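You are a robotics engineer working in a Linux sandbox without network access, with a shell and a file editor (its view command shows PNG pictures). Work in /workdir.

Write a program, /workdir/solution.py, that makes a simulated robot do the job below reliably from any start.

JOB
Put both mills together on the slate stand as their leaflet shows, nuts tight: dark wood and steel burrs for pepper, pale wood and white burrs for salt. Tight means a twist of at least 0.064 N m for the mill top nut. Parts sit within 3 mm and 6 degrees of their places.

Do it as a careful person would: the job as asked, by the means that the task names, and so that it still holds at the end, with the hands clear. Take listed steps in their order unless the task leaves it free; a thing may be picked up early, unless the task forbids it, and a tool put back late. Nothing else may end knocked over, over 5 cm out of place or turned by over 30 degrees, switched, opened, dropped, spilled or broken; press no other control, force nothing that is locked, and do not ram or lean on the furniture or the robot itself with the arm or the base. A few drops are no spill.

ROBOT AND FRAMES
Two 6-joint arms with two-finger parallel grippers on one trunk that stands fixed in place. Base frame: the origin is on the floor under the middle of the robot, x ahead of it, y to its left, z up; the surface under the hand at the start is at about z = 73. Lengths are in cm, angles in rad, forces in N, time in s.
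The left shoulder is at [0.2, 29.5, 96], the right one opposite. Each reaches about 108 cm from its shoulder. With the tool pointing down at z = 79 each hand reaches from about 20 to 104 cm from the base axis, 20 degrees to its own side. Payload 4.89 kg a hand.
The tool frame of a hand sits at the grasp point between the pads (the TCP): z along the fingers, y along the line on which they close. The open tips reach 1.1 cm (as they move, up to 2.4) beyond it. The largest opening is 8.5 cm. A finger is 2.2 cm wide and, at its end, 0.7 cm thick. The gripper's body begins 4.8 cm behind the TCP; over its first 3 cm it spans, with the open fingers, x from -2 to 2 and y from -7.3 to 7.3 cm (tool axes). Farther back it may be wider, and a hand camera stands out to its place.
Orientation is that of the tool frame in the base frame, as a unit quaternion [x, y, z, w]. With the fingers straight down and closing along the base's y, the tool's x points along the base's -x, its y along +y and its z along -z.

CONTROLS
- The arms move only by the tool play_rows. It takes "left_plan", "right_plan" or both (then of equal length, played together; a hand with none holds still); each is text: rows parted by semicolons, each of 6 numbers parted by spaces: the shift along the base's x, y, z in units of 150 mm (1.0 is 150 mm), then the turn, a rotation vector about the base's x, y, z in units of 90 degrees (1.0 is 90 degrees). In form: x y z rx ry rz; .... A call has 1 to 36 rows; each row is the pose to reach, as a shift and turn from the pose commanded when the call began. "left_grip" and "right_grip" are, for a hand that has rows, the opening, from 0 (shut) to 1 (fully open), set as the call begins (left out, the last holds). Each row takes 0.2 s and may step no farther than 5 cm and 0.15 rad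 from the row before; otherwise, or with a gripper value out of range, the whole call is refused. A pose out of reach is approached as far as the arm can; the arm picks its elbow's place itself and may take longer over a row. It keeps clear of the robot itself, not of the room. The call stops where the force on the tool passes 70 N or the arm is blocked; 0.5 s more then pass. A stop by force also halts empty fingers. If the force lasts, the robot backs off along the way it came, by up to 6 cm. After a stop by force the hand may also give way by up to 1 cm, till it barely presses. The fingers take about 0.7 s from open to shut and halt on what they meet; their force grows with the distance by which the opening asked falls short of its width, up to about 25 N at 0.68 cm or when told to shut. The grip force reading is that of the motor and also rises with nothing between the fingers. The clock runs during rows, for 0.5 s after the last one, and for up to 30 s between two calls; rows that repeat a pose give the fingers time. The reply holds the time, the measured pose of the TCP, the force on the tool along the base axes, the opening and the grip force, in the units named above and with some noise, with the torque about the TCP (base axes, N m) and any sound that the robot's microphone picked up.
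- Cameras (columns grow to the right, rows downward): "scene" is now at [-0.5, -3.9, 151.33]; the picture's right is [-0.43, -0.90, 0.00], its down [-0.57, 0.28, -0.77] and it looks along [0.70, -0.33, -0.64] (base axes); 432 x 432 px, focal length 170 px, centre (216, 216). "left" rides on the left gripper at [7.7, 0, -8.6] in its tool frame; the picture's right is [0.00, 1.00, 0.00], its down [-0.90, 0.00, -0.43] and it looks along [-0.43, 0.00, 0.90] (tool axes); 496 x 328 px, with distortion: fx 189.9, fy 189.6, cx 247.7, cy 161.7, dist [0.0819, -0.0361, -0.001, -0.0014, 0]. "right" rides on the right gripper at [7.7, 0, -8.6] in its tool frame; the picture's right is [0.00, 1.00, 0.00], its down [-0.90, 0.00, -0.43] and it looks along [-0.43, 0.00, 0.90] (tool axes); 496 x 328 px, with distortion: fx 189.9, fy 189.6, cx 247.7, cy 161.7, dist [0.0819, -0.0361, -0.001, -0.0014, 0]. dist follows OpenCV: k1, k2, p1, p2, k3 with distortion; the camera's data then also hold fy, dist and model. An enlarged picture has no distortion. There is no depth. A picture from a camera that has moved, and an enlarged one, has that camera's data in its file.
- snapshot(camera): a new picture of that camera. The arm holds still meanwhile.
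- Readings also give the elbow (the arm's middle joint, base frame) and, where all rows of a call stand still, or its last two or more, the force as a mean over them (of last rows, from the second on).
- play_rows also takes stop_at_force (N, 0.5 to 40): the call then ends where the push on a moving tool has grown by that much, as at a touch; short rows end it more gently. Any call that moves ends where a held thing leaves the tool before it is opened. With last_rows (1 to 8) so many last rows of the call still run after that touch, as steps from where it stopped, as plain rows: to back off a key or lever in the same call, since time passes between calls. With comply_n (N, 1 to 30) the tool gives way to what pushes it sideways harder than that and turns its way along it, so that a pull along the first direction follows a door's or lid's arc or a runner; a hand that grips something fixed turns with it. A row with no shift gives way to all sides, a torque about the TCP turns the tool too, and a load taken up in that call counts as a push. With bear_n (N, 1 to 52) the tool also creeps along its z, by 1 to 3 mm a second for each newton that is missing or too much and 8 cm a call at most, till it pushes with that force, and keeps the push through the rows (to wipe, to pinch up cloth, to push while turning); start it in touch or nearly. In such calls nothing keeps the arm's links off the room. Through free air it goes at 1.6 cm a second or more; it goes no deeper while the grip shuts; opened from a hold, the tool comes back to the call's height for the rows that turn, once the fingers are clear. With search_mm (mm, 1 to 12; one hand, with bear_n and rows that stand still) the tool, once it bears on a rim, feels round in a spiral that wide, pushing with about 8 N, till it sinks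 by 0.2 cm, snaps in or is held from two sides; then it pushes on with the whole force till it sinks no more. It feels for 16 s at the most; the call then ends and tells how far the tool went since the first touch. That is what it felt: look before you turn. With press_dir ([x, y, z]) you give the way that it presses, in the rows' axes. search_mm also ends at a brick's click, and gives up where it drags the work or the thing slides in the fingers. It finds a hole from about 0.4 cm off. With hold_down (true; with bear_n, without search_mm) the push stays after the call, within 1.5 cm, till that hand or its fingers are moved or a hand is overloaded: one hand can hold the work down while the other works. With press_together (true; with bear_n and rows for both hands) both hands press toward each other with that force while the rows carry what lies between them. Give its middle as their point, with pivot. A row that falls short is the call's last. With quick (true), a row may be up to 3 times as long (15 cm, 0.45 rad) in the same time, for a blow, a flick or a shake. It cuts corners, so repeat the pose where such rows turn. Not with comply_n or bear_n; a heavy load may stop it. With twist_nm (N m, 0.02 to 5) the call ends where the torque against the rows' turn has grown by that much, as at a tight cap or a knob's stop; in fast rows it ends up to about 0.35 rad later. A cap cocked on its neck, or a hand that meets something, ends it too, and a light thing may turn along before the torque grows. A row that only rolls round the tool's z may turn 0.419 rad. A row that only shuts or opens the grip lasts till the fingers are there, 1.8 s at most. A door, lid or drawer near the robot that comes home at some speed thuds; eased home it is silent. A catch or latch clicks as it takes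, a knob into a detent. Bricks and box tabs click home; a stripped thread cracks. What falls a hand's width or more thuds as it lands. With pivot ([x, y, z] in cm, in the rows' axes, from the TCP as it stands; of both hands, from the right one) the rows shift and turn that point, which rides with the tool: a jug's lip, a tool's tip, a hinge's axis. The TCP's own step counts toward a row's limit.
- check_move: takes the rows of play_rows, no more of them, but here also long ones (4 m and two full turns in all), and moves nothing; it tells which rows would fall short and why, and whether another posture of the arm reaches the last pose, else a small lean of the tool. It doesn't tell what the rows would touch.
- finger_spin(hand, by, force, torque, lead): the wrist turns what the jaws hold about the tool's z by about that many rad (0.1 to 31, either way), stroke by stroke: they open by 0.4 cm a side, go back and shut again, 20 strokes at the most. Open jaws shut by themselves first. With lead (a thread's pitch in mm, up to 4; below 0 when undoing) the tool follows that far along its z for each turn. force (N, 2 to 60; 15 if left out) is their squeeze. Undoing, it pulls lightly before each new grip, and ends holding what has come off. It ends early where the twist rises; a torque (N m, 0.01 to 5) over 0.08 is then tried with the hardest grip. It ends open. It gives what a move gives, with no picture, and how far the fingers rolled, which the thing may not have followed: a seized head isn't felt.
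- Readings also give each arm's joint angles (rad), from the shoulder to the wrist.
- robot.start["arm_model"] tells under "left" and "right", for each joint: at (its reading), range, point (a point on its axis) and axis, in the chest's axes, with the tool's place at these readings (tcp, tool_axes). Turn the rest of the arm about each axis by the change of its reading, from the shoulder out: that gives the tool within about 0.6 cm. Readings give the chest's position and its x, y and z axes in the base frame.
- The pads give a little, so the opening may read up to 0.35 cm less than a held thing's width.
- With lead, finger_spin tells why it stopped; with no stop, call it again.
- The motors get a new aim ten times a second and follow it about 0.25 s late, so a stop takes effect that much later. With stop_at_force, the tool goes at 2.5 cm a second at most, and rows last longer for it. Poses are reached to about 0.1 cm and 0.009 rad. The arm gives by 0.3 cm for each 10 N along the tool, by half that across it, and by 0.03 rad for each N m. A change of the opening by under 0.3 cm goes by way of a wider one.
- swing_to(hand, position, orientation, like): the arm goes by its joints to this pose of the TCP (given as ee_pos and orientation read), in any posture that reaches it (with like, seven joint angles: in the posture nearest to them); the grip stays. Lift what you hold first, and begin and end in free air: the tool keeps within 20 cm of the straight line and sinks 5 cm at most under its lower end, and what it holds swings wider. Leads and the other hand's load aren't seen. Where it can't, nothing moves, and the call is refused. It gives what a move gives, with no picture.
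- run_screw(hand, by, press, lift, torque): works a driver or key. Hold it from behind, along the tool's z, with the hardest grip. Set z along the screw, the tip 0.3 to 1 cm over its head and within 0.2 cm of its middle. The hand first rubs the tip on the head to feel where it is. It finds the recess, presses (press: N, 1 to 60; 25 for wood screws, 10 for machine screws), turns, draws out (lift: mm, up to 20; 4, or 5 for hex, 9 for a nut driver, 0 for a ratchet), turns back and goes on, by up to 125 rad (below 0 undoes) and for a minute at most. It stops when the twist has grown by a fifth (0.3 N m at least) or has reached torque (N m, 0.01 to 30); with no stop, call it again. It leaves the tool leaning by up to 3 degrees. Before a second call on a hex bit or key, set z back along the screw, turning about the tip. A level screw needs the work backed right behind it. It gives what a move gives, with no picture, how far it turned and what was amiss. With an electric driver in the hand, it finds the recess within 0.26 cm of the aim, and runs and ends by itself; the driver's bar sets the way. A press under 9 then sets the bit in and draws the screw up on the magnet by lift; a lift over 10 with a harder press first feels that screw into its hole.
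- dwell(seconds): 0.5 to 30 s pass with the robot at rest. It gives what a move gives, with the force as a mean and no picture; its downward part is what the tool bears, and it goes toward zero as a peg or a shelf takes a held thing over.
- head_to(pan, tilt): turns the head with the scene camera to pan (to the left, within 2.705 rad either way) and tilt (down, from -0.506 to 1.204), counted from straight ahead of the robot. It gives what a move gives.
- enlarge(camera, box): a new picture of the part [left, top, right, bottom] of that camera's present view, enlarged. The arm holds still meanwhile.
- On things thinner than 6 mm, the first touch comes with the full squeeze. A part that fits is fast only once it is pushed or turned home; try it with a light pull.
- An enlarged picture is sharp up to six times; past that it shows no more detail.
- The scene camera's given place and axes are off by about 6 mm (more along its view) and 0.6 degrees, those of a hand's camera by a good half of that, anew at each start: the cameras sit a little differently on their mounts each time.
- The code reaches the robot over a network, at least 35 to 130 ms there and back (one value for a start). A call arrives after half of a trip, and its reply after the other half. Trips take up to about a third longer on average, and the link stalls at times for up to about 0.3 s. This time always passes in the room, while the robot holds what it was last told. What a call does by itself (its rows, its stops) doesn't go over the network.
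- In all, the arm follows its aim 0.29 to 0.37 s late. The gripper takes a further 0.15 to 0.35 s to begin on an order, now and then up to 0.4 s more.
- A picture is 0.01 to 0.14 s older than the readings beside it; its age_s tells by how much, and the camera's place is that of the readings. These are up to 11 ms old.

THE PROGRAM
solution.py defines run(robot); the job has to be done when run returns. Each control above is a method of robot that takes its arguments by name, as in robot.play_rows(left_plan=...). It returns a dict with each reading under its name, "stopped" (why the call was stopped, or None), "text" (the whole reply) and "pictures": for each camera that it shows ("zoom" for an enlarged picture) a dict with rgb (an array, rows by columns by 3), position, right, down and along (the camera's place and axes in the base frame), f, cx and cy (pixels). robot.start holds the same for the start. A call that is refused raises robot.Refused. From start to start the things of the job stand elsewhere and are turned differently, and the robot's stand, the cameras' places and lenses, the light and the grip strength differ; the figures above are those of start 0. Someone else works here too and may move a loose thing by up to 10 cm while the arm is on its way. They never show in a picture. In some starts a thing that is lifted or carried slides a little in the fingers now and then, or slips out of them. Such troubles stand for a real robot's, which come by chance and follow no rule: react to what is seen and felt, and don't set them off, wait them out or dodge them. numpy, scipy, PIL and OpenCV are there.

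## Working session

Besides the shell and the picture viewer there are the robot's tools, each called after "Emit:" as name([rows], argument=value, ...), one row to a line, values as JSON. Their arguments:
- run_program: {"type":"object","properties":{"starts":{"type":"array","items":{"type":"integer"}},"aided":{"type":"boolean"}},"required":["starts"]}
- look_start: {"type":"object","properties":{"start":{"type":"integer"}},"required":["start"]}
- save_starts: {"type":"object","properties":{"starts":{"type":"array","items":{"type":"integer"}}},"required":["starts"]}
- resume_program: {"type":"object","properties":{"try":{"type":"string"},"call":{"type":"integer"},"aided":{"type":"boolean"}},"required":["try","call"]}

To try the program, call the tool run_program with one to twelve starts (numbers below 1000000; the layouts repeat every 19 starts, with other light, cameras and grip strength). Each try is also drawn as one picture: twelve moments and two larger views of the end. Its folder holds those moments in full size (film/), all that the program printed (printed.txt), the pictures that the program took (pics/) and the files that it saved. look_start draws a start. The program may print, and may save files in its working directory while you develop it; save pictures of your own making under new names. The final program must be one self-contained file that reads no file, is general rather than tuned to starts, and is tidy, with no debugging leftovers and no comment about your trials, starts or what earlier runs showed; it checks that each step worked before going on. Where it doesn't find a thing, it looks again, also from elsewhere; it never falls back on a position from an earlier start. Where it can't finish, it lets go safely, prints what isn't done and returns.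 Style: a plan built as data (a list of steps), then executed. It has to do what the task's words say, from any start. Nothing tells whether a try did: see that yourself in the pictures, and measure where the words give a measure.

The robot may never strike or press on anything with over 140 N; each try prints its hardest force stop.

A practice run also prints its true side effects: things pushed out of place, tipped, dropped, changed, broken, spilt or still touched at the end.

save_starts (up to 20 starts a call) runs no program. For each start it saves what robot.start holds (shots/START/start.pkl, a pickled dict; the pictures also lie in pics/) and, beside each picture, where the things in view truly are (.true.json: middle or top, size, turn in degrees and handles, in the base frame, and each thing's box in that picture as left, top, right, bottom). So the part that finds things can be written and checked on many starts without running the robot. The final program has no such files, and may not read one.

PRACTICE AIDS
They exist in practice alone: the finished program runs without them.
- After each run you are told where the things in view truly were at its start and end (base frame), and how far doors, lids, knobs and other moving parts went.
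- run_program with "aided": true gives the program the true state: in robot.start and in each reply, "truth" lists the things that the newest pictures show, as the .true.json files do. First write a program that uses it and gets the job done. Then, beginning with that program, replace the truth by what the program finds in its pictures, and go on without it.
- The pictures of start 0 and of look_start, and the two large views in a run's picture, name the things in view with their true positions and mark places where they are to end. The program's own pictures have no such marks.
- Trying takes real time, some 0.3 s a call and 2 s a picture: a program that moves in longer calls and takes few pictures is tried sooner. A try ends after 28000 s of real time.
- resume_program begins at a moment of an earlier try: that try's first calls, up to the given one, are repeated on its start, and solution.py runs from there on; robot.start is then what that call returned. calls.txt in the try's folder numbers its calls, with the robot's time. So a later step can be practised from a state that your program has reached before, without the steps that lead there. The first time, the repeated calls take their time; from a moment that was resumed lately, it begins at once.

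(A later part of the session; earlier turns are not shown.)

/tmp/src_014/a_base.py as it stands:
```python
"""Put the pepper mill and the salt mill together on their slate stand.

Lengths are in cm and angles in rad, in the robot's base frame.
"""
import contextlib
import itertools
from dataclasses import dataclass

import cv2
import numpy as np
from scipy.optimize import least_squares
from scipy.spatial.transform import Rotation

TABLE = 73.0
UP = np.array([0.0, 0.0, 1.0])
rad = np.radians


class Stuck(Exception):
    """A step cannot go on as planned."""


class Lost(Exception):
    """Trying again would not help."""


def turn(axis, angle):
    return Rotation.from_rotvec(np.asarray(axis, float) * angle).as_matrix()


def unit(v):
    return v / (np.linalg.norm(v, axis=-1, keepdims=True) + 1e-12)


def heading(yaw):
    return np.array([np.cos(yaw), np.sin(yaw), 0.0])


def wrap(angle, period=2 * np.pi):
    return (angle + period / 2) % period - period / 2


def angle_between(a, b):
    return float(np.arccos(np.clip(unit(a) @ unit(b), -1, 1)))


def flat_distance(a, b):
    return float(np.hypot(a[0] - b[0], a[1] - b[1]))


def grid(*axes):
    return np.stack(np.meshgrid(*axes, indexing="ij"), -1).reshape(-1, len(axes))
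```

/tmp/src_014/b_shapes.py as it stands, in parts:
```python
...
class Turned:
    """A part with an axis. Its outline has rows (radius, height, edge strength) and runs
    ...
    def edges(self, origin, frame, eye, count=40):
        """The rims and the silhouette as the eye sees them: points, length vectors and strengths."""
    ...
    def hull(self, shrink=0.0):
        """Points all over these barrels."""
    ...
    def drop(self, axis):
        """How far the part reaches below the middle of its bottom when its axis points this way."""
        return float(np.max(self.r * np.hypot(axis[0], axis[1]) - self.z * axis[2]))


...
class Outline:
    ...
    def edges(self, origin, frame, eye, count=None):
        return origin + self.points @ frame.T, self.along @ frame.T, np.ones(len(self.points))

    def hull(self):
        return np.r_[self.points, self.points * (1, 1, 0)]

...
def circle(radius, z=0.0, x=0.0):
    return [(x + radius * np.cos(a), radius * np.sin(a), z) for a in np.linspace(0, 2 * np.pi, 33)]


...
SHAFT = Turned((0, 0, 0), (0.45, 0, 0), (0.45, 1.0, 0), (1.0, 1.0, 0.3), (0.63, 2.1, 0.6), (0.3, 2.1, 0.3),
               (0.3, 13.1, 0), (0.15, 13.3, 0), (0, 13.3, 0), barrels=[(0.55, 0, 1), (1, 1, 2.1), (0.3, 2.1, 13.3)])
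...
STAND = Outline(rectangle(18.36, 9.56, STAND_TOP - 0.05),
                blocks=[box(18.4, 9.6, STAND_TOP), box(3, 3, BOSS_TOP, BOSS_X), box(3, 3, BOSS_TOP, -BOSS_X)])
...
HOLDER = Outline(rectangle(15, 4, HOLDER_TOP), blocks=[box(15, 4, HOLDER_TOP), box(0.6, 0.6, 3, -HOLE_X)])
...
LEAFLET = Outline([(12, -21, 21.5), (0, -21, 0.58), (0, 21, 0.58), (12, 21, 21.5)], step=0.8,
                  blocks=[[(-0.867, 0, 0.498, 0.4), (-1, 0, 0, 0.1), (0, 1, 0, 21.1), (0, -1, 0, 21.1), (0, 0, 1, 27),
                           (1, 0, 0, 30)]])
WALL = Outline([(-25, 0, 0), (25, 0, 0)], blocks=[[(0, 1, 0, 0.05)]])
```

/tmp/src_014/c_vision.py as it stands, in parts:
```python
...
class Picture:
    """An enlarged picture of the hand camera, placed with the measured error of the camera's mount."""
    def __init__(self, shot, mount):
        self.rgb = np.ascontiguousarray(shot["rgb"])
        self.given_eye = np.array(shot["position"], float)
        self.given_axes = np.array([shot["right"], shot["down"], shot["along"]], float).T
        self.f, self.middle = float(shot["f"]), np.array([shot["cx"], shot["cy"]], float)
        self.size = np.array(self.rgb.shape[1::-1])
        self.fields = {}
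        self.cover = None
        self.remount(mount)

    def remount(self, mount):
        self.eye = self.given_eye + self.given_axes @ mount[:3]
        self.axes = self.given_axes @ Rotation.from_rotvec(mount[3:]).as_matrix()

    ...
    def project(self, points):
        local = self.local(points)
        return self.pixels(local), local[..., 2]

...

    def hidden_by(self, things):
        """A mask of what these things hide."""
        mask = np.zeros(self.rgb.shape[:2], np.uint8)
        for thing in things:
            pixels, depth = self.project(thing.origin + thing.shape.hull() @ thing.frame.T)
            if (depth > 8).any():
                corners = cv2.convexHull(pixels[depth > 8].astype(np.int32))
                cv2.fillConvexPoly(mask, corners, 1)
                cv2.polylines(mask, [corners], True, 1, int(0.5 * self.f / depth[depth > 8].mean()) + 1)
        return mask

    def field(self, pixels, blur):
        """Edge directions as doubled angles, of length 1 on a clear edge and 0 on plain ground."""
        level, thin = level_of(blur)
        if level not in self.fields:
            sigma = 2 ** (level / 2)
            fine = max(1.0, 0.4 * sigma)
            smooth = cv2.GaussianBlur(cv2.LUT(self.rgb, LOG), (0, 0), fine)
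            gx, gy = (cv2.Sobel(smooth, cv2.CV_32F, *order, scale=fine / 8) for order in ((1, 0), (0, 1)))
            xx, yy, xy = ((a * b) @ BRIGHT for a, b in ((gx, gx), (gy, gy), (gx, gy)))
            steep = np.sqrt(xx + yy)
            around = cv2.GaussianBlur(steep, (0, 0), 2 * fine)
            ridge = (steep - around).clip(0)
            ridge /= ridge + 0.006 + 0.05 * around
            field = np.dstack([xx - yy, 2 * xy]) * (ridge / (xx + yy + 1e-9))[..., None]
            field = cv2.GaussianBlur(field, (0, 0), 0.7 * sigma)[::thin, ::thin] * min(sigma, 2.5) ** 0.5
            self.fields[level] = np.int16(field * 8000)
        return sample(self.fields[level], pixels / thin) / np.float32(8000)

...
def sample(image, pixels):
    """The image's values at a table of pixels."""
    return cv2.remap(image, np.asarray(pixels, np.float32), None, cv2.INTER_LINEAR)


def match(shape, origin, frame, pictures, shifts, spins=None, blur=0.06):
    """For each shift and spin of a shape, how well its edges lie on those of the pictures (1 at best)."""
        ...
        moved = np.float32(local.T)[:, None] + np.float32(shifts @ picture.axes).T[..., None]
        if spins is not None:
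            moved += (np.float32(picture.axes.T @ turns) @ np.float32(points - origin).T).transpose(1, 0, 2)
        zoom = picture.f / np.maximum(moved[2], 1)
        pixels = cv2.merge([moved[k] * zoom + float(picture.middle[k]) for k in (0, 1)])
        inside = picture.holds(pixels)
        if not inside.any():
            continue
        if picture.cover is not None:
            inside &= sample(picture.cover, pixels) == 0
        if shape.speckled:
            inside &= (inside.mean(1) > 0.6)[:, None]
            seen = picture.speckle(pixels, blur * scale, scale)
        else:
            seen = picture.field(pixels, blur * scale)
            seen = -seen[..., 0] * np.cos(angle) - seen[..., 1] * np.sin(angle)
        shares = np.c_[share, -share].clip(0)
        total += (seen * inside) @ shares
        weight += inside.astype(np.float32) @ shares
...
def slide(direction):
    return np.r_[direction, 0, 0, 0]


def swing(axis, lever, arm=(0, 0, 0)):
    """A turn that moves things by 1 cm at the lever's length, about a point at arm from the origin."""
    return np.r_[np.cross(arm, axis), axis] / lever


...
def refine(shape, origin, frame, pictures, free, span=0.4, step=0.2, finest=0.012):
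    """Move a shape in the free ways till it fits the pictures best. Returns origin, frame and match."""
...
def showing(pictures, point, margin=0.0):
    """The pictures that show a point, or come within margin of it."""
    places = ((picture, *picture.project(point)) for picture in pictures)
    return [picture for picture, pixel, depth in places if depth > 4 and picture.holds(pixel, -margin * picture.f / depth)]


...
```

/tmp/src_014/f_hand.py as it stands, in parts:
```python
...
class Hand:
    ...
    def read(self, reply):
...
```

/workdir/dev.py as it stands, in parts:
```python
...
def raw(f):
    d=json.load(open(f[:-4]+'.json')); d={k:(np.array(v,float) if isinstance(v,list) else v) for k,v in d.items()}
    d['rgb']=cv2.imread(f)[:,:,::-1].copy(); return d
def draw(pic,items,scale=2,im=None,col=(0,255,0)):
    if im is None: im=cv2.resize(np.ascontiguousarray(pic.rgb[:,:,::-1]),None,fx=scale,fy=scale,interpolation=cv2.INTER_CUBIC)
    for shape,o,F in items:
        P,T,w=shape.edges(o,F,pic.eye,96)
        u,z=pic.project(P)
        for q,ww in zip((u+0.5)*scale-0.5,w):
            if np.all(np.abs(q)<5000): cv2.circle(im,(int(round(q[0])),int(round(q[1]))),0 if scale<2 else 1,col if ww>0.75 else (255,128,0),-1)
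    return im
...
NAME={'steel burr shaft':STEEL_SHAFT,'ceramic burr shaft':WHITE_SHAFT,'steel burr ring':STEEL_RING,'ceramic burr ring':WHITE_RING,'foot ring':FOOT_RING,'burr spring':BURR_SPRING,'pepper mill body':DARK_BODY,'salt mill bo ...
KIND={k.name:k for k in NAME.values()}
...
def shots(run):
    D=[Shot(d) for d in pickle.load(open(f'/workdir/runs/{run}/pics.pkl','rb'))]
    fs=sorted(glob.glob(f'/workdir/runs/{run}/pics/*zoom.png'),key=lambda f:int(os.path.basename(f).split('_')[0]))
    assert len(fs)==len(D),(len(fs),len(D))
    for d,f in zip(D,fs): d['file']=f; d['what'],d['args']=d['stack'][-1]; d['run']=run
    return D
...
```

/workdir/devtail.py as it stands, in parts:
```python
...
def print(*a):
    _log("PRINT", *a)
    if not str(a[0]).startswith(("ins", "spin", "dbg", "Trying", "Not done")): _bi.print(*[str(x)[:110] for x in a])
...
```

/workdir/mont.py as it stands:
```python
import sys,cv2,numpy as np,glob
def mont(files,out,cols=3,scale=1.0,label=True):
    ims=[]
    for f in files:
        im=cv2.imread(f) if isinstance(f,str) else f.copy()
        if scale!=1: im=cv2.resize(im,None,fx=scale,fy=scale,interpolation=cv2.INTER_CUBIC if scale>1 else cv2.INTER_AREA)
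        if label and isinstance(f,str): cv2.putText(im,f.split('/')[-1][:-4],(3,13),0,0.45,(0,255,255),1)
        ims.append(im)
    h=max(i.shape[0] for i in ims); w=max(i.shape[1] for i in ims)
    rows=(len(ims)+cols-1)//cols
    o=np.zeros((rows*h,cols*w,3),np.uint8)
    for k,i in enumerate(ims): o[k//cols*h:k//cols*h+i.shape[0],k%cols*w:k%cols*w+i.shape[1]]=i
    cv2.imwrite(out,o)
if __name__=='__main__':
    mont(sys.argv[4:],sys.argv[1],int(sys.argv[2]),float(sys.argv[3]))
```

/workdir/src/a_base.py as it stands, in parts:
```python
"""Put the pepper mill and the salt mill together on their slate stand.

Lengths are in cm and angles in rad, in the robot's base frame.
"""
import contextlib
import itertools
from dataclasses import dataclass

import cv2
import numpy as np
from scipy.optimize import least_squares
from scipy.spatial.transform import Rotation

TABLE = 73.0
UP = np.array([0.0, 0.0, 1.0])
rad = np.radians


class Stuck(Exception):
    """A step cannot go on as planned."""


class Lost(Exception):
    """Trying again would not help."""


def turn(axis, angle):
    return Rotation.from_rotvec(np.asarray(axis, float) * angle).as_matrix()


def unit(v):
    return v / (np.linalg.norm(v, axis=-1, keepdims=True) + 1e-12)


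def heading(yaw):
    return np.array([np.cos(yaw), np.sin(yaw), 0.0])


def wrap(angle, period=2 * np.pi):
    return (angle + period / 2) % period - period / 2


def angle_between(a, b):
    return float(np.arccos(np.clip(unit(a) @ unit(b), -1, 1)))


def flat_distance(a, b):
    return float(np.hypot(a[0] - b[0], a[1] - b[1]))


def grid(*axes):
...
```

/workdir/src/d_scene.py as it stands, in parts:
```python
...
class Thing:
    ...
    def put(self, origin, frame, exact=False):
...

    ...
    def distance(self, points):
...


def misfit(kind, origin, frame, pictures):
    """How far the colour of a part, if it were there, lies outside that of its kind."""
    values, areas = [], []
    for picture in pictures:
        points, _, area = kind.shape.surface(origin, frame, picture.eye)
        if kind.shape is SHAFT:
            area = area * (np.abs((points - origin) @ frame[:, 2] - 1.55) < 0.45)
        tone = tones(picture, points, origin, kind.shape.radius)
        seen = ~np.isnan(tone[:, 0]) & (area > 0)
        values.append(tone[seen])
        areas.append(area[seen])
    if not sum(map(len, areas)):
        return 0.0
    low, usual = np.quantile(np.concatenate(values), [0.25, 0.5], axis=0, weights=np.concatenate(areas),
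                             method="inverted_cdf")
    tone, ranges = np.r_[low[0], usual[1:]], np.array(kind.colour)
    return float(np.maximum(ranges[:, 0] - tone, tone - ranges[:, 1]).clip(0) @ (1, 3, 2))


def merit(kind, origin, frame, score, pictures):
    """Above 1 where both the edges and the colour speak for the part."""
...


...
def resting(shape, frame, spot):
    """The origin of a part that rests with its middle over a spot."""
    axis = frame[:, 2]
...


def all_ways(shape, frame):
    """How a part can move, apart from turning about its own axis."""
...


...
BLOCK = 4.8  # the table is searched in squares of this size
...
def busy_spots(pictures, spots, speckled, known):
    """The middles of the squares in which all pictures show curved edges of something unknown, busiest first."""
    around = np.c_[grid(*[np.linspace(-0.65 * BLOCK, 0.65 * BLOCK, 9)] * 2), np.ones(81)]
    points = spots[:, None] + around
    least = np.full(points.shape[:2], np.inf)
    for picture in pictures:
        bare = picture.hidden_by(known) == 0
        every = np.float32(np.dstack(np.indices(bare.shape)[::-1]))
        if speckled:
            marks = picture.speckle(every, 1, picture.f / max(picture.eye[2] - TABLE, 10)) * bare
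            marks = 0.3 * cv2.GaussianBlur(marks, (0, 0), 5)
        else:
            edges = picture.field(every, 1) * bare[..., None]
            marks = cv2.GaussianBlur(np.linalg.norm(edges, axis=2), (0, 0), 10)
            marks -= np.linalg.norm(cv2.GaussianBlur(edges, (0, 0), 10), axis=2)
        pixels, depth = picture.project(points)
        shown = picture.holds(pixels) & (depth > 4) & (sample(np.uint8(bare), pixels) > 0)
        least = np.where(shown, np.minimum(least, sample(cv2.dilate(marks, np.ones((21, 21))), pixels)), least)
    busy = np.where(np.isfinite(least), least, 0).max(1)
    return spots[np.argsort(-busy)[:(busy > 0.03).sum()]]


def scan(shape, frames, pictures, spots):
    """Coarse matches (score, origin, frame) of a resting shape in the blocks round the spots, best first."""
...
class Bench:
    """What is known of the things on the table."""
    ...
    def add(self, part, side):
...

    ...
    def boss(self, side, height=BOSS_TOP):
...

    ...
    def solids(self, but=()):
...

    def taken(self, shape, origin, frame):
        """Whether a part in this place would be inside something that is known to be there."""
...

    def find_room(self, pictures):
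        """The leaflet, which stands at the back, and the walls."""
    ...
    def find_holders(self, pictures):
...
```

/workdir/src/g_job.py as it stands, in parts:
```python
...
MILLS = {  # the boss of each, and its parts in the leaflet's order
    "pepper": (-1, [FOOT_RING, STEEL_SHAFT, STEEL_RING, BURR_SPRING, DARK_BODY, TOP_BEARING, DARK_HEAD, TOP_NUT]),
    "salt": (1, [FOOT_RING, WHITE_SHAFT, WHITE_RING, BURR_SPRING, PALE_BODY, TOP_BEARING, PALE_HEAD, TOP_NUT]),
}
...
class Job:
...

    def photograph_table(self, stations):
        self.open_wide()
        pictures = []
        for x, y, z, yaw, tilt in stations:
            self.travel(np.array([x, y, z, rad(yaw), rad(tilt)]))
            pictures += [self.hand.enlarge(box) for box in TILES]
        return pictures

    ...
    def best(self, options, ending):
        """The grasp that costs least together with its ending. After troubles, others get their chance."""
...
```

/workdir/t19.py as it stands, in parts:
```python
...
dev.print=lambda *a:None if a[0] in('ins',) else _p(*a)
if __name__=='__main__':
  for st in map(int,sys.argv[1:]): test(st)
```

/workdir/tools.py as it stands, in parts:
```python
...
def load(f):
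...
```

```bash
cd /workdir && export OMP_NUM_THREADS=1 && cat > t28.py <<'E'
# builds cases015.pkl: for each drop, what the bench would know + picture files
from dev import *
R=pickle.load(open('drops015.pkl','rb')); out=[]; fixed={}
for r in R:
    D=shots(r['run'])
    if r['run'] not in fixed:
        m=D[60].mount; ps=[Picture(raw(d.file),m) for d in D[:36]]; B=Bench(MILLS.values()); B.find_room(ps); B.find_holders(ps)
        fixed[r['run']]=dict(leaflet=(B.leaflet.origin,B.leaflet.frame),walls=[(w.origin,w.frame) for w in B.walls],holders=[(h.origin,h.frame) for h in B.holders if h.sure])
    around=[d for d in D if d.file in r['files']]; last=around[-1]
    T=[]
    for d in reversed([d for d in D if d.call<=last.call]):
        for t in d.truth or []:
            k=NAME.get(t['name'])
            if k and sum(o['name']==t['name'] for o in T)<sum(k in ks for _,ks in MILLS.values()) and not any(o['name']==t['name'] and np.linalg.norm(np.subtract(o['centre'],t['centre']))<1 for o in T): T.append(t)
    after=[d for d in D if d.call>last.call]
    end=next((i for i,d in enumerate(after) if d.fitted!=last.fitted),len(after))
    table=[[d.file for d in g] for w,g in itertools.groupby(after[:end],key=lambda d:d.what) if w=='photograph_table']
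    out.append(dict(r,**fixed[r['run']],stand=last.stand,fitted=last.fitted,mount=last.mount,T=T,table=table))
    print(r['run'],r['call'],r['kind'],len(T),len(fixed[r['run']]['holders']),[len(t) for t in table])
pickle.dump(out,open('cases015.pkl','wb'))
E
time python t28.py | tail -60 | cut -c1-100 | paste - - 
```

```text
015_start38 81 foot ring 15 2 [36]	015_start39 167 spring 16 2 []
015_start39 219 dark body 16 2 []	015_start39 342 top nut 16 2 []
015_start39 423 white burr shaft 16 2 []	015_start40 101 steel burr shaft 15 2 []
015_start40 386 foot ring 15 2 []	015_start40 485 white burr ring 15 2 []
015_start40 568 spring 15 2 []	015_start40 620 pale body 15 2 []
015_start40 672 top bearing 15 2 []	015_start41 97 steel burr shaft 15 2 []
015_start41 383 foot ring 15 2 []	015_start41 463 white burr shaft 15 2 []
015_start42 112 steel burr shaft 16 2 []	015_start42 231 steel burr ring 16 2 []
015_start42 385 top nut 16 2 []	015_start42 444 foot ring 16 2 []
015_start42 500 white burr shaft 16 2 []	015_start43 133 steel burr ring 15 2 []
015_start43 214 spring 15 2 []	015_start43 294 dark body 15 2 []
015_start43 346 top bearing 15 2 []	015_start43 431 top nut 16 2 []
015_start43 534 white burr shaft 16 2 []	015_start45 155 spring 15 2 []
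015_start45 255 dark head 15 2 [72, 36]	015_start45 523 foot ring 15 2 [72, 36]
015_start46 76 foot ring 15 2 []	015_start46 140 steel burr shaft 15 2 []
015_start46 425 white burr shaft 15 2 [36]	015_start47 77 foot ring 15 2 []
015_start47 192 spring 15 2 []	015_start47 347 top nut 16 2 []
015_start47 432 white burr shaft 16 2 []	015_start48 104 white burr shaft 15 2 []
015_start48 428 steel burr shaft 15 2 []	015_start49 78 foot ring 15 2 []
015_start49 196 spring 15 2 []	015_start49 250 pale body 15 2 []
015_start49 332 pale head 15 2 []	015_start49 629 foot ring 15 2 []
015_start49 690 steel burr shaft 15 2 []	015_start54 124 white burr ring 15 2 []
015_start54 215 pale body 15 2 []	015_start54 274 top bearing 15 2 []
015_start54 332 pale head 15 2 []	015_start54 417 foot ring 15 2 [108]
015_start54 445 foot ring 15 2 [108]	015_start54 686 foot ring 15 2 []
015_start54 765 steel burr shaft 15 2 [36]	
real	1m32.042s
user	1m30.738s
sys	0m1.085s
```

```bash
cd /workdir && export OMP_NUM_THREADS=1 && cat > t29.py <<'E'
# leaning search prototype on the drop cases
from dev import *
import copy
C=pickle.load(open('cases015.pkl','rb'))
def case(c):
    B=Bench(MILLS.values()); B.stand.put(*c['stand'],True); B.leaflet.put(*c['leaflet']); B.walls=[Thing(WALL,o,f,sure=True) for o,f in c['walls']]
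    for h,(o,f) in zip(B.holders,c['holders']): h.put(o,f)
    kind=KIND[c['kind']]
    for side,names in c['fitted'].items():
        for n in names: B.add(next(p for p in B.loose if p.kind.name==n),side)
    for t in c['T']:
        k=NAME[t['name']]; m=np.array(t['centre'])
        if k is kind and np.linalg.norm(m-c['truth']['centre'])<0.6: continue
        if any(flat_distance(m,B.boss(s))<1 for s in (-1,1)) and m[2]>75.5: continue
        p=next((p for p in B.loose if p.kind is k and not p.sure),None)
        if p is None or (k is kind and sum(q.kind is k and not q.sure for q in B.loose)<2): continue
        F=turn(UP,rad(t['yaw']))@turn((0,1,0),rad(t['tilt'])); p.put(m-F[:,2]*k.shape.height/2,F)
    part=next(p for p in B.loose if p.kind is kind and not p.sure)
    B.loose=[p for p in B.loose if p.sure or p is part]
    return B,part,[Picture(raw(f),c['mount']) for f in c['files']]
def without(p,things):
    q=copy.copy(p); q.fields={}; mask=p.hidden_by([t for t in things if t.kind or t.shape is LEAFLET])
    for t in things:
        if t.shape in (STAND,HOLDER):
            px,d=p.project(t.origin+t.shape.hull()@t.frame.T)
            for u,z in zip(px,d):
                if z>8 and np.abs(u).max()<3000: cv2.circle(mask,tuple(int(round(v)) for v in u),int(0.28*p.f/z+0.5),1,-1)
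    q.cover=mask; return q
if __name__=='__main__':
    ims=[]
    for i,c in enumerate(C):
        k=KIND[c['kind']]
        if k.shape is SHAFT or min(abs(c['truth']['tilt']-a) for a in (0,*k.rests))>4:
            B,part,ps=case(c); p=ps[1]; q=without(p,B.solids()); im=p.rgb[:,:,::-1].copy(); im[q.cover>0]=im[q.cover>0]*0.6+np.array([0,0,100])
            cv2.putText(im,f"{i} {c['run'][4:]} {c['truth']['tilt']}",(3,15),0,0.5,(0,255,255),1); ims.append(im)
    print(len(ims)); mont(ims[:12],'/tmp/a.png',4,0.9); 
E
python t29.py
```

```text
19
```

View /tmp/a.png

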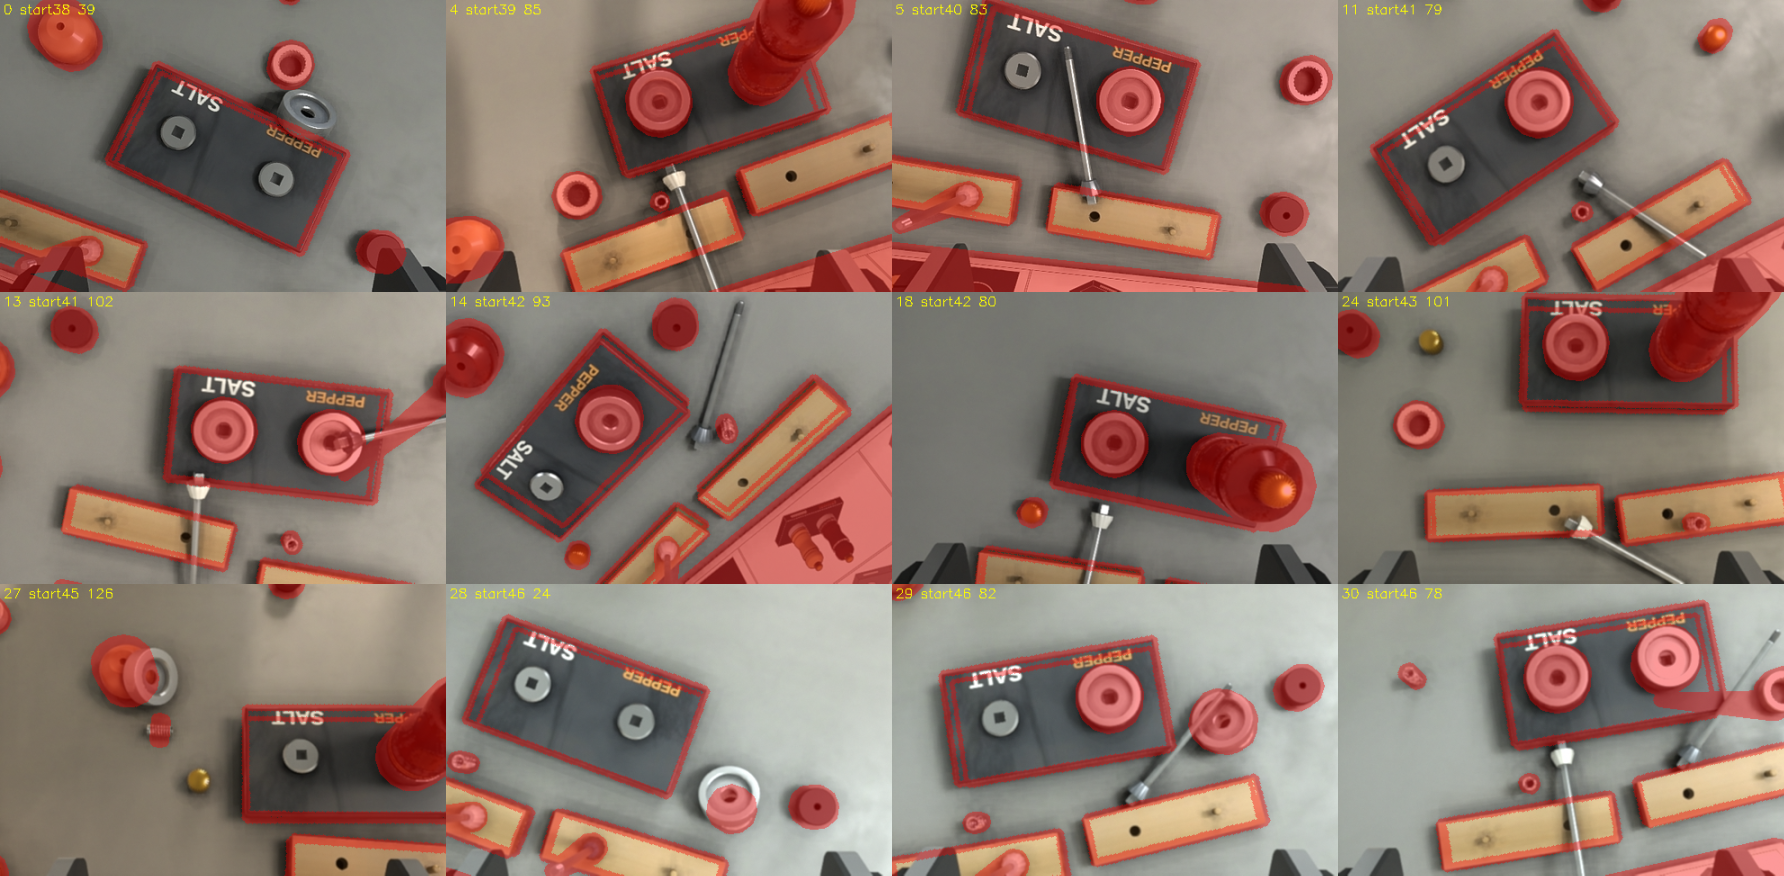

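```bash
cd /workdir && export OMP_NUM_THREADS=1 && cp -r src /tmp/src_015 && python - <<'E'
import re
p='/workdir/src/c_vision.py'; s=open(p).read()
s=s.replace('''        self.fields = {}
        self.cover = None
        self.remount(mount)
''','''        self.fields = {}
        self.cover = np.zeros(self.rgb.shape[:2], np.uint8)
        self.remount(mount)
''')
old=s[s.index('    def hidden_by(self, things):'):s.index('    def field(self, pixels, blur):')]
new='''    def without(self, filled, drawn=()):
        """This picture, with all that some things hide and the edges of some others left out."""
        rest = copy.copy(self)
        rest.fields, rest.cover = {}, self.cover.copy()
        for thing in (*filled, *drawn):
            points = thing.origin + thing.shape.hull() @ thing.frame.T
            if thing in drawn and thing.kind:
                points = thing.shape.edges(thing.origin, thing.frame, self.eye, 64)[0]
            pixels, depth = self.project(points)
            if not (depth > 8).any():
                continue
            corners, border = pixels[depth > 8].round().astype(np.int32), self.f / depth[depth > 8].mean()
            if thing in drawn:
                cv2.polylines(rest.cover, np.stack([corners, corners], 1), False, 1, int(0.45 * border) + 1)
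            else:
                cv2.fillConvexPoly(rest.cover, cv2.convexHull(corners), 1)
                cv2.polylines(rest.cover, [cv2.convexHull(corners)], True, 1, int(0.5 * border) + 1)
        return rest

'''
s=s.replace(old,new)
s=s.replace('''            ridge = (steep - around).clip(0)
''','''            ridge = (steep - around).clip(0) * (self.cover == 0)
''')
s=s.replace('''        if picture.cover is not None:
            inside &= sample(picture.cover, pixels) == 0
''','''        inside &= sample(picture.cover, pixels) == 0
''')
open(p,'w').write(s)
p='/workdir/src/a_base.py'; s=open(p).read()
s=s.replace('import contextlib\n','import contextlib\nimport copy\n'); open(p,'w').write(s)
p='/workdir/src/d_scene.py'; s=open(p).read()
s=s.replace('''        bare = picture.hidden_by(known) == 0
''','''        bare = picture.without(known).cover == 0
''')
s=s.replace('''            for picture in pictures:
                picture.cover = picture.hidden_by(self.solids(self.walls + self.holders))
''','''            pictures = [picture.without(self.solids(self.walls + self.holders)) for picture in pictures]
''')
s=s.replace('''        for picture in pictures:
            picture.cover = None
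''','')
open(p,'w').write(s)
E
cat > t30.py <<'E'
from t29 import *
def directions(shape):
    lever=max(shape.radius,shape.height/2)
    if shape is SHAFT: leans=[93]
    else: leans=np.linspace(0,180,int(3+2.8*lever))
    return [turn(UP,y)@turn((0,1,0),rad(l)) for l in leans for y in np.linspace(0,2*np.pi,int(1+(12+(8 if shape is SHAFT else 2.6)*lever)*abs(np.sin(rad(l)))),endpoint=False)]
def leaning(shape,pictures,spots,count=14):
    lever=max(shape.radius,shape.height/2); out=[]
    pivot=1.5 if shape is SHAFT else shape.height/2
    for picture in pictures:
        tried=[]
        for s,origin,frame in scan(shape,directions(shape),[picture],[s for s in spots if showing([picture],s,3)]):
            if any(np.linalg.norm(origin-o)<1 and angle_between(frame[:,2],f[:,2])<0.3 for o,f in tried): continue
            tried.append((origin,frame))
            arm=frame[:,2]*pivot; ray=unit(origin+arm-picture.eye)
            ways=[slide(ray),swing(unit(np.cross(ray,frame[:,2])),lever,arm)]
            o,f,sc=refine(shape,origin,frame,pictures,ways,(3,0.6*lever),0.3,0.2)
            o,f,sc=refine(shape,o,f,pictures,all_ways(shape,f),0.3,0.3,0.05)
            out.append((sc,o,f,s,len(tried)))
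            if len(tried)==count: break
    return sorted(out,key=lambda e:-e[0])
table=grid(np.arange(30,112,BLOCK),np.arange(-82,36,BLOCK),[TABLE])
if __name__=='__main__':
  for i,c in enumerate(C):
    k=KIND[c['kind']]
    if sys.argv[1:] and str(i) not in sys.argv[1:]: continue
    if sys.argv[1:] or k.shape is SHAFT or min(abs(c['truth']['tilt']-a) for a in (0,*k.rests))>4:
        B,part,ps=case(c); t=time.time()
        tb=table[B.leaflet.distance(table+3*UP)>-1]
        qs=[p.without([B.leaflet],B.solids(B.walls+[B.leaflet])) for p in ps]
        spots=busy_spots(qs,tb,False,[])[:20]+UP
        res=leaning(k.shape,qs,spots); good=None; bad=None
        for sc,o,f,s,n in res:
            th=Thing(k.shape,o,f); d=np.linalg.norm(th.middle-c['truth']['centre']); lean=np.degrees(np.arccos(f[2,2]))
            e=f"m{merit(k,o,f,sc,qs):.2f} s{sc:.2f} ({s:.2f}#{n}) d{d:.1f} lean{lean:.0f} low{o[2]-k.shape.drop(f[:,2])-TABLE:.1f} tk{int(B.taken(k.shape,o,f))}"
            if d<0.7 and abs(lean-c['truth']['tilt'])<8: good=good or e
            elif not B.taken(k.shape,o,f): bad=bad or e
        print(i,c['kind'][:11],c['truth']['tilt'],len(spots),f"{time.time()-t:.0f}s",'|',good,'|',bad,flush=True)
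E
python t30.py
```

```text
0 foot ring 39 20 17s | m1.63 s0.49 (0.30#7) d0.1 lean40 low0.0 tk0 | m1.16 s0.35 (0.27#10) d0.1 lean143 low0.1 tk0
4 white burr  85 20 13s | m2.59 s0.52 (0.25#3) d0.1 lean85 low0.6 tk1 | m2.57 s0.51 (0.25#14) d31.7 lean72 low-1.6 tk0
5 steel burr  83 20 12s | m2.29 s0.54 (0.49#1) d0.2 lean82 low1.0 tk1 | m2.37 s0.47 (0.39#4) d2.5 lean97 low2.0 tk0
11 steel burr  79 20 12s | m1.25 s0.38 (0.36#4) d0.2 lean78 low0.0 tk0 | m2.23 s0.45 (0.41#1) d1.9 lean100 low1.0 tk0
13 white burr  102 20 10s | None | m1.61 s0.32 (0.21#6) d29.2 lean70 low-1.9 tk0
14 steel burr  93 20 10s | m1.79 s0.37 (0.47#1) d0.3 lean96 low-0.5 tk0 | m1.74 s0.35 (0.40#1) d1.5 lean95 low-1.4 tk0
18 white burr  80 20 10s | m1.94 s0.39 (0.31#4) d0.1 lean79 low-0.0 tk0 | m0.94 s0.31 (0.25#10) d28.8 lean103 low-3.5 tk0
24 white burr  101 20 12s | m2.34 s0.47 (0.50#1) d0.2 lean101 low0.1 tk1 | m1.80 s0.36 (0.45#5) d2.5 lean127 low-3.7 tk0
27 foot ring 126 20 13s | m1.63 s0.49 (0.39#10) d0.1 lean123 low-0.0 tk0 | m1.24 s0.37 (0.39#13) d0.1 lean56 low-0.1 tk0
28 foot ring 24 20 13s | m1.94 s0.58 (0.37#11) d0.0 lean25 low-0.0 tk0 | m1.66 s0.50 (0.43#2) d0.1 lean14 low0.2 tk0
29 steel burr  82 20 11s | None | m1.01 s0.25 (0.24#4) d1.9 lean120 low-1.4 tk0
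30 white burr  78 20 9s | m2.17 s0.43 (0.40#1) d0.1 lean81 low0.2 tk0 | m1.05 s0.34 (0.31#1) d1.1 lean74 low-0.7 tk0
34 white burr  93 20 11s | m1.68 s0.34 (0.25#9) d0.2 lean95 low-0.2 tk0 | m0.76 s0.29 (0.41#2) d13.4 lean91 low0.5 tk0
35 white burr  69 20 11s | None | m2.61 s0.52 (0.26#6) d32.2 lean81 low-1.8 tk0
36 steel burr  93 20 10s | m0.95 s0.26 (0.26#12) d0.5 lean96 low-0.7 tk0 | m1.67 s0.33 (0.34#2) d1.5 lean92 low-1.0 tk0
42 steel burr  93 20 11s | None | m1.60 s0.32 (0.40#1) d1.4 lean87 low-1.9 tk0
47 foot ring 44 20 11s | None | m1.92 s0.57 (0.47#1) d10.2 lean2 low-0.1 tk0
48 foot ring 44 20 16s | m1.53 s0.46 (0.42#10) d0.1 lean46 low-0.1 tk0 | m1.27 s0.38 (0.41#11) d0.0 lean137 low0.1 tk0
50 steel burr  93 20 14s | None | m0.28 s0.25 (0.16#12) d2.4 lean117 low-2.0 tk0
```

```bash
cd /workdir && export OMP_NUM_THREADS=1 && cat > t31.py <<'E'
from t30 import *
ims=[];TP={}
for i,c in enumerate(C):
    k=KIND[c['kind']]
    if k.shape is SHAFT or min(abs(c['truth']['tilt']-a) for a in (0,*k.rests))>4:
        B,part,ps=case(c); qs=[p.without([B.leaflet],B.solids(B.walls+[B.leaflet])) for p in ps]; best=[]
        for y in np.arange(0,360,2):
            F=turn(UP,rad(y))@turn((0,1,0),rad(c['truth']['tilt'])); o=np.array(c['truth']['centre'])-F[:,2]*k.shape.height/2
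            best.append((match(k.shape,o,F,qs,np.zeros((1,3)),None,0.15)[0],o,F))
        _,o,F=max(best,key=lambda e:e[0]); o,F,s=refine(k.shape,o,F,qs,all_ways(k.shape,F),0.16,0.08); TP[i]=(o,F)
        print(i,round(s,2),[round(float(match(k.shape,o,F,[q],np.zeros((1,3)))[0]),2) for q in qs],'blur.3',[round(float(match(k.shape,o,F,[q],np.zeros((1,3)),None,0.3)[0]),2) for q in qs],round(misfit(k,o,F,qs),2),(Thing(k.shape,o,F).middle-c['truth']['centre']).round(2))
        if i in (13,29,35,36,42,50): ims+=[draw(p,[(k.shape,o,F)],1) for p in ps]
pickle.dump(TP,open('truepose.pkl','wb')); mont(ims,'/tmp/a.png',3,1)
E
python t31.py
```

```text
0 0.49 [0.62, 0.39, 0.46] blur.3 [0.53, 0.39, 0.35] 0.0 [ 0.1   0.04 -0.  ]
4 0.54 [0.32, 0.58, 0.47] blur.3 [0.25, 0.47, 0.35] 0.0 [0.02 0.08 0.06]
5 0.54 [0.6, 0.6, 0.43] blur.3 [0.52, 0.53, 0.43] 0.08 [-0.1  -0.18 -0.08]
11 0.35 [0.3, 0.37, 0.34] blur.3 [0.34, 0.38, 0.36] 0.16 [ 0.05 -0.14 -0.2 ]
13 0.44 [0.45, 0.48, 0.27] blur.3 [0.36, 0.39, 0.26] 0.0 [ 0.06 -0.12 -0.06]
14 0.38 [0.38, 0.33, 0.46] blur.3 [0.43, 0.35, 0.44] 0.06 [ 0.08  0.06 -0.22]
18 0.4 [0.42, 0.27, 0.38] blur.3 [0.34, 0.29, 0.34] 0.0 [ 0.08 -0.04 -0.02]
24 0.5 [0.52, 0.6, 0.39] blur.3 [0.44, 0.57, 0.47] 0.0 [ 0.06 -0.    0.22]
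27 0.49 [0.54, 0.53, 0.38] blur.3 [0.5, 0.51, 0.38] 0.0 [-0.12 -0.08 -0.02]
28 0.59 [0.47, 0.57, 0.48] blur.3 [0.45, 0.52, 0.43] 0.0 [ 0.   -0.02  0.02]
29 0.36 [0.31, 0.39, 0.2] blur.3 [0.32, 0.34, 0.18] 0.03 [ 0.   -0.    0.14]
30 0.47 [0.47, 0.52, 0.4] blur.3 [0.42, 0.46, 0.35] 0.0 [-0.    0.    0.06]
34 0.34 [0.21, 0.42, 0.36] blur.3 [0.25, 0.41, 0.26] 0.0 [-0.06  0.08 -0.14]
35 0.4 [0.17, 0.33, 0.21] blur.3 [0.15, 0.29, 0.17] 0.0 [ 0.06 -0.14 -0.02]
36 0.32 [0.4, 0.35, 0.17] blur.3 [0.36, 0.38, 0.33] 0.12 [ 0.1  -0.1   0.02]
42 0.34 [0.31, 0.33, 0.39] blur.3 [0.37, 0.39, 0.39] 0.0 [ 0.16 -0.02  0.04]
47 0.01 [0.0, 0.01, 0.01] blur.3 [0.0, 0.0, 0.02] 0.01 [ 0.14 -0.02 -0.18]
48 0.46 [0.61, 0.43, 0.33] blur.3 [0.53, 0.39, 0.31] 0.0 [ 0.   -0.06 -0.02]
50 0.37 [0.31, 0.45, 0.34] blur.3 [0.22, 0.36, 0.35] 0.0 [ 0.02 -0.08  0.  ]
```

View /tmp/a.png

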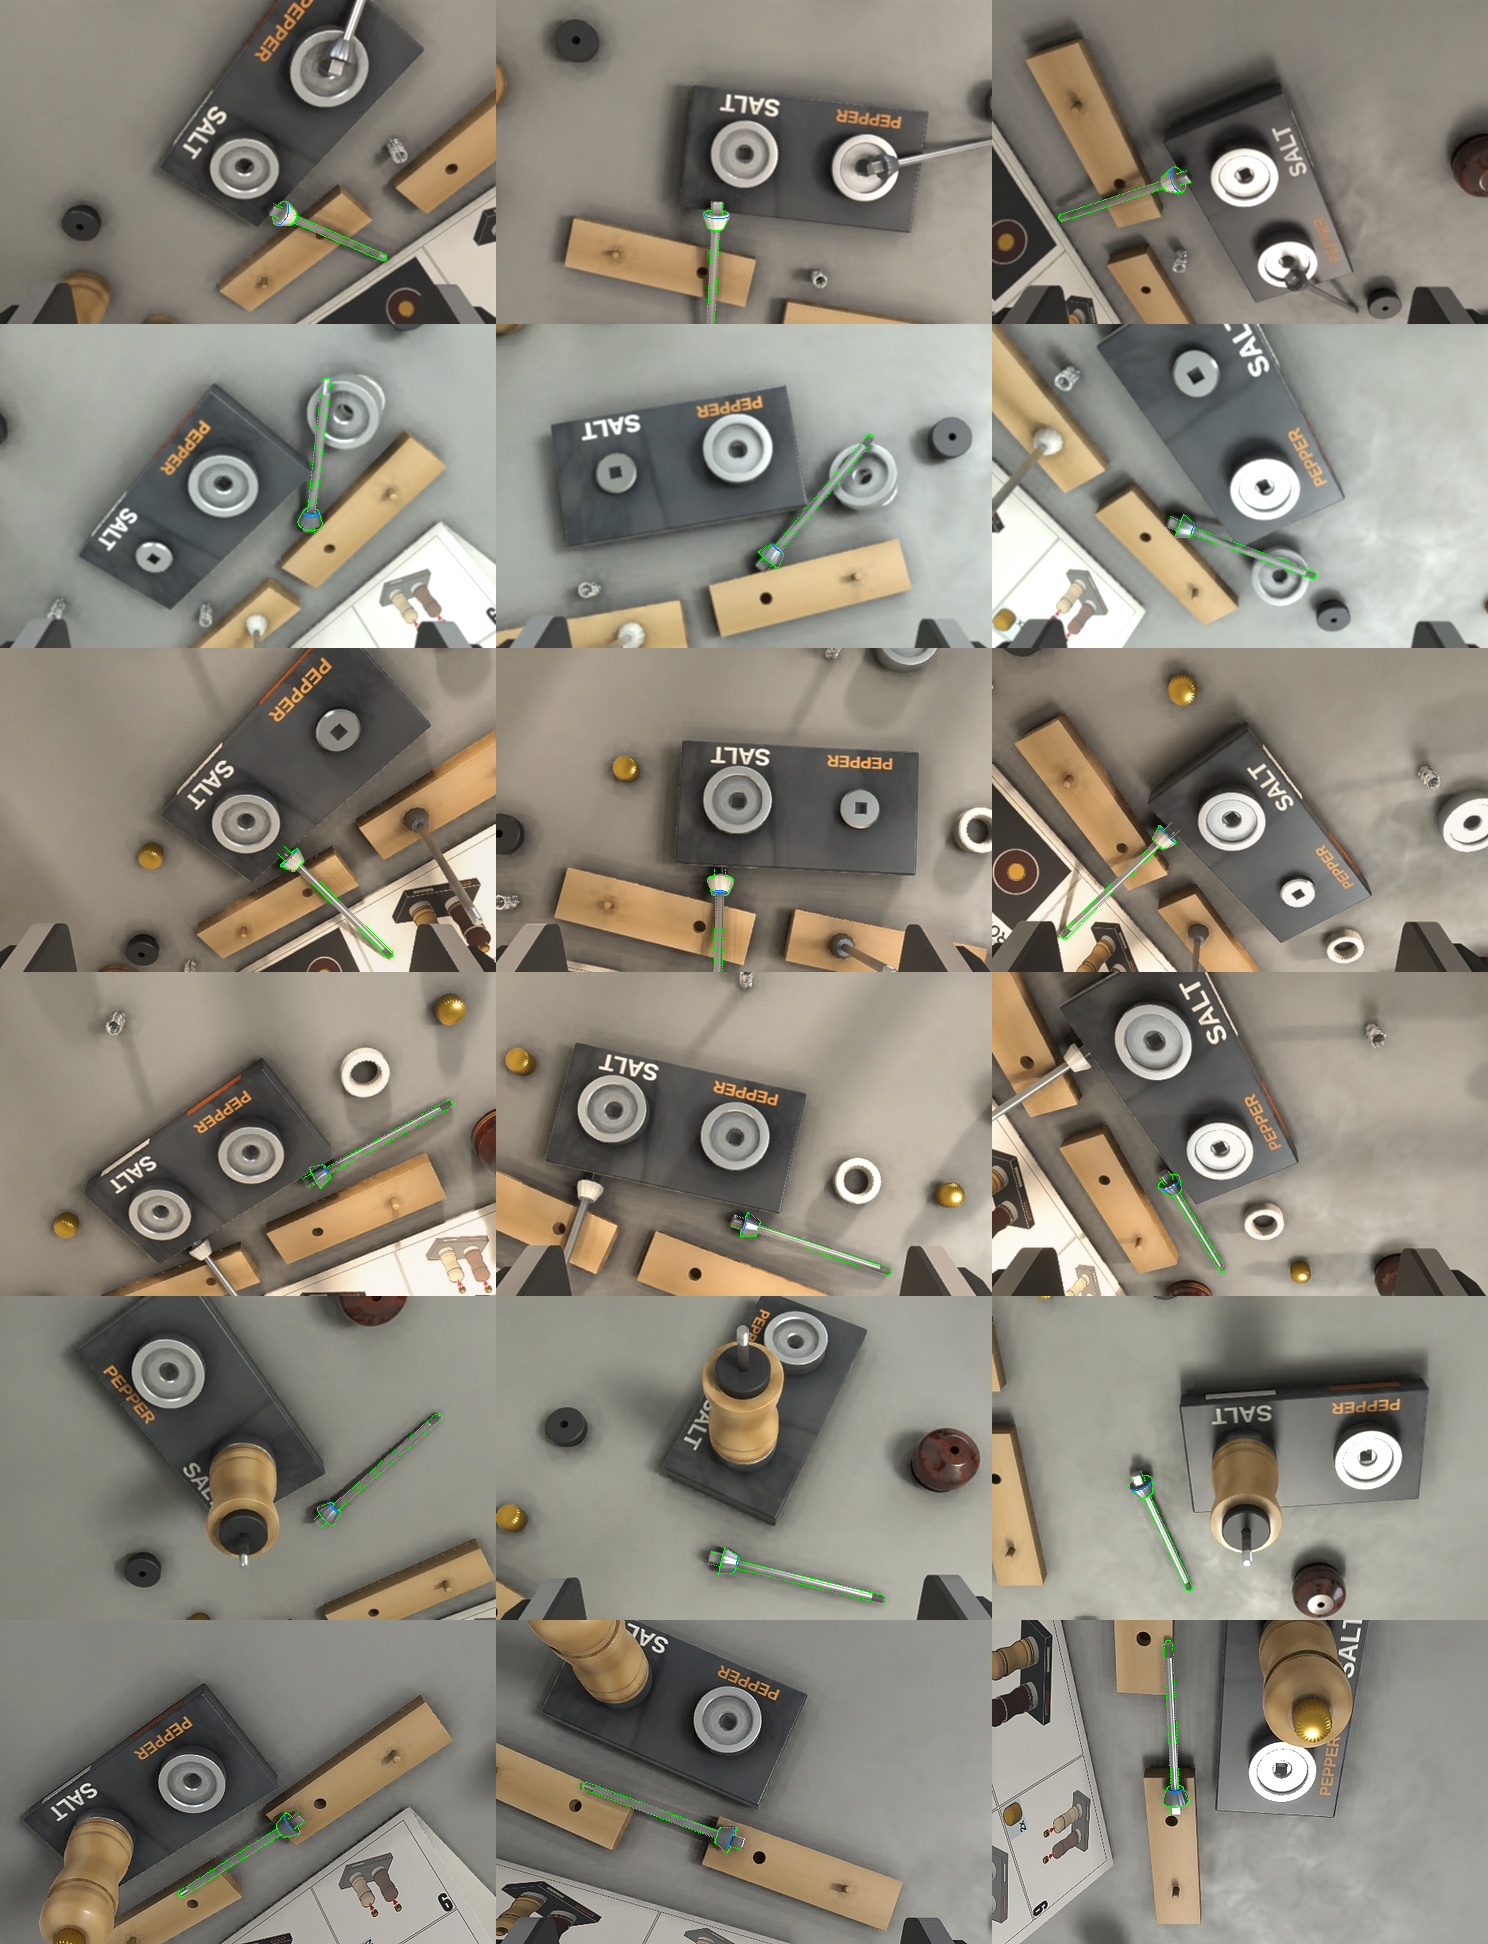

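```bash
cd /workdir && export OMP_NUM_THREADS=1 && cat > t32.py <<'E'
from t29 import *
TP=pickle.load(open('truepose.pkl','rb'))
L=float(os.environ.get('L',4.6))
STUB=Turned((0, 0, 0), (0.45, 0, 0), (0.45, 1.0, 0), (1.0, 1.0, 0.3), (0.63, 2.1, 0.6), (0.3, 2.1, 0.3),(0.3,L,0),(0,L,0)); STUB.against_ground[-2]=0
def directions(shape):
    leans=np.arange(55,125,15) if shape is STUB else np.linspace(0,180,int(4+2.8*max(shape.radius,shape.height/2)))
    return [turn(UP,y)@turn((0,1,0),rad(l)) for l in leans for y in np.linspace(0,2*np.pi,int(1+(12+4*max(shape.radius,shape.height/2))*abs(np.sin(rad(l)))),endpoint=False)]
def scan3(shape, frames, pictures, spots, lift=3.4):
    step = float(os.environ.get('S',0.4))
    line = np.arange(-BLOCK / 2 - step, BLOCK / 2 + 1.5 * step, step)
    shifts = grid(line, line, np.arange(0,lift+0.01,step))
    found = []
    for spot in spots:
        near = showing(pictures, spot + UP * min(shape.radius, shape.height), BLOCK / 2 + shape.radius)
        for frame in frames:
            origin = resting(shape, frame, spot)
            every = match(shape, origin, frame, near, shifts, None, 0.8 * step).reshape(len(line), len(line), -1)
            scores=every.max(2)
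            peaks = (scores >= cv2.dilate(scores, np.ones((5, 5)))) & (scores > 0.12)
            peaks[[0, -1]] = peaks[:, [0, -1]] = False
            found += [(every.flat[k], origin + shifts[k], frame) for k in np.flatnonzero(peaks[...,None]&(every==scores[...,None]))]
    return sorted(found, key=lambda entry: -entry[0])
def askew(shape, origin, frame, pictures):
    swings = [swing(frame[:, k], shape.height, frame[:, 2] * min(shape.height/2,1.6)) for k in (0, 1)]
    origin, frame, _ = refine(shape, origin, frame, pictures, swings, 0.25 * shape.height, 0.3, 0.2)
    origin, frame, _ = refine(shape, origin, frame, pictures, all_ways(shape, frame), 0.4, 0.2, 0.09)
    return refine(shape, origin, frame, pictures, all_ways(shape, frame), 0.08, 0.08,0.03)
table=grid(np.arange(30,112,BLOCK),np.arange(-82,36,BLOCK),[TABLE])
if __name__=='__main__':
  for i,c in enumerate(C):
    k=KIND[c['kind']]
    if sys.argv[1:] and str(i) not in sys.argv[1:] or i==47: continue
    if sys.argv[1:] or i in TP:
        B,part,ps=case(c); t=time.time()
        tb=table[B.leaflet.distance(table+3*UP)>-1]
        qs=[p.without([B.leaflet],B.solids(B.walls+[B.leaflet])) for p in ps]
        spots=busy_spots(qs,tb,False,[]); spots=[s for s in spots if len(showing(qs,s))>1]; sh=STUB if k.shape is SHAFT else k.shape
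        mid=TP[i][0]+TP[i][1][:,2]*sh.height/2; rank=[n for n,s in enumerate(spots) if np.abs(s-mid)[:2].max()<BLOCK/2+0.1]
        tried=[];res=[]
        for s,o,f in scan3(sh,directions(sh),qs,spots[:14]):
            if any(np.linalg.norm(o-a)<0.7 and angle_between(f[:,2],b[:,2])<0.35 for a,b in tried): continue
            tried.append((o,f)); o,f,sc=askew(k.shape,o,f,qs); res.append((sc,o,f,s,len(tried)))
            if len(tried)==16: break
        good=None; bad=None
        for sc,o,f,s,n in sorted(res,key=lambda e:-e[0]):
            th=Thing(k.shape,o,f); d=np.linalg.norm(th.middle-c['truth']['centre']); lean=np.degrees(np.arccos(f[2,2]))
            e=f"m{merit(k,o,f,sc,qs):.2f} s{sc:.2f} ({s:.2f}#{n}) d{d:.1f} lean{lean:.0f} low{o[2]-k.shape.drop(f[:,2])-TABLE:.1f} tk{int(B.taken(k.shape,o,f))}"
            if d<0.7 and abs(lean-c['truth']['tilt'])<8: good=good or e
            elif not B.taken(k.shape,o,f): bad=bad or e
        print(i,c['kind'][:11],c['truth']['tilt'],len(spots),rank,f"{time.time()-t:.0f}s",'|',good,'|',bad,flush=True)
E
(python t32.py 0 4 5 11 13 14 18 24 27 > /tmp/o1 &  python t32.py 28 29 30 34 35 36 42 48 50 > /tmp/o2; wait); cat /tmp/o1 /tmp/o2
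```

```text
Still running in the background as job /tmp/bash_jobs.1000/c46e25d28184 (pid 23597).
```

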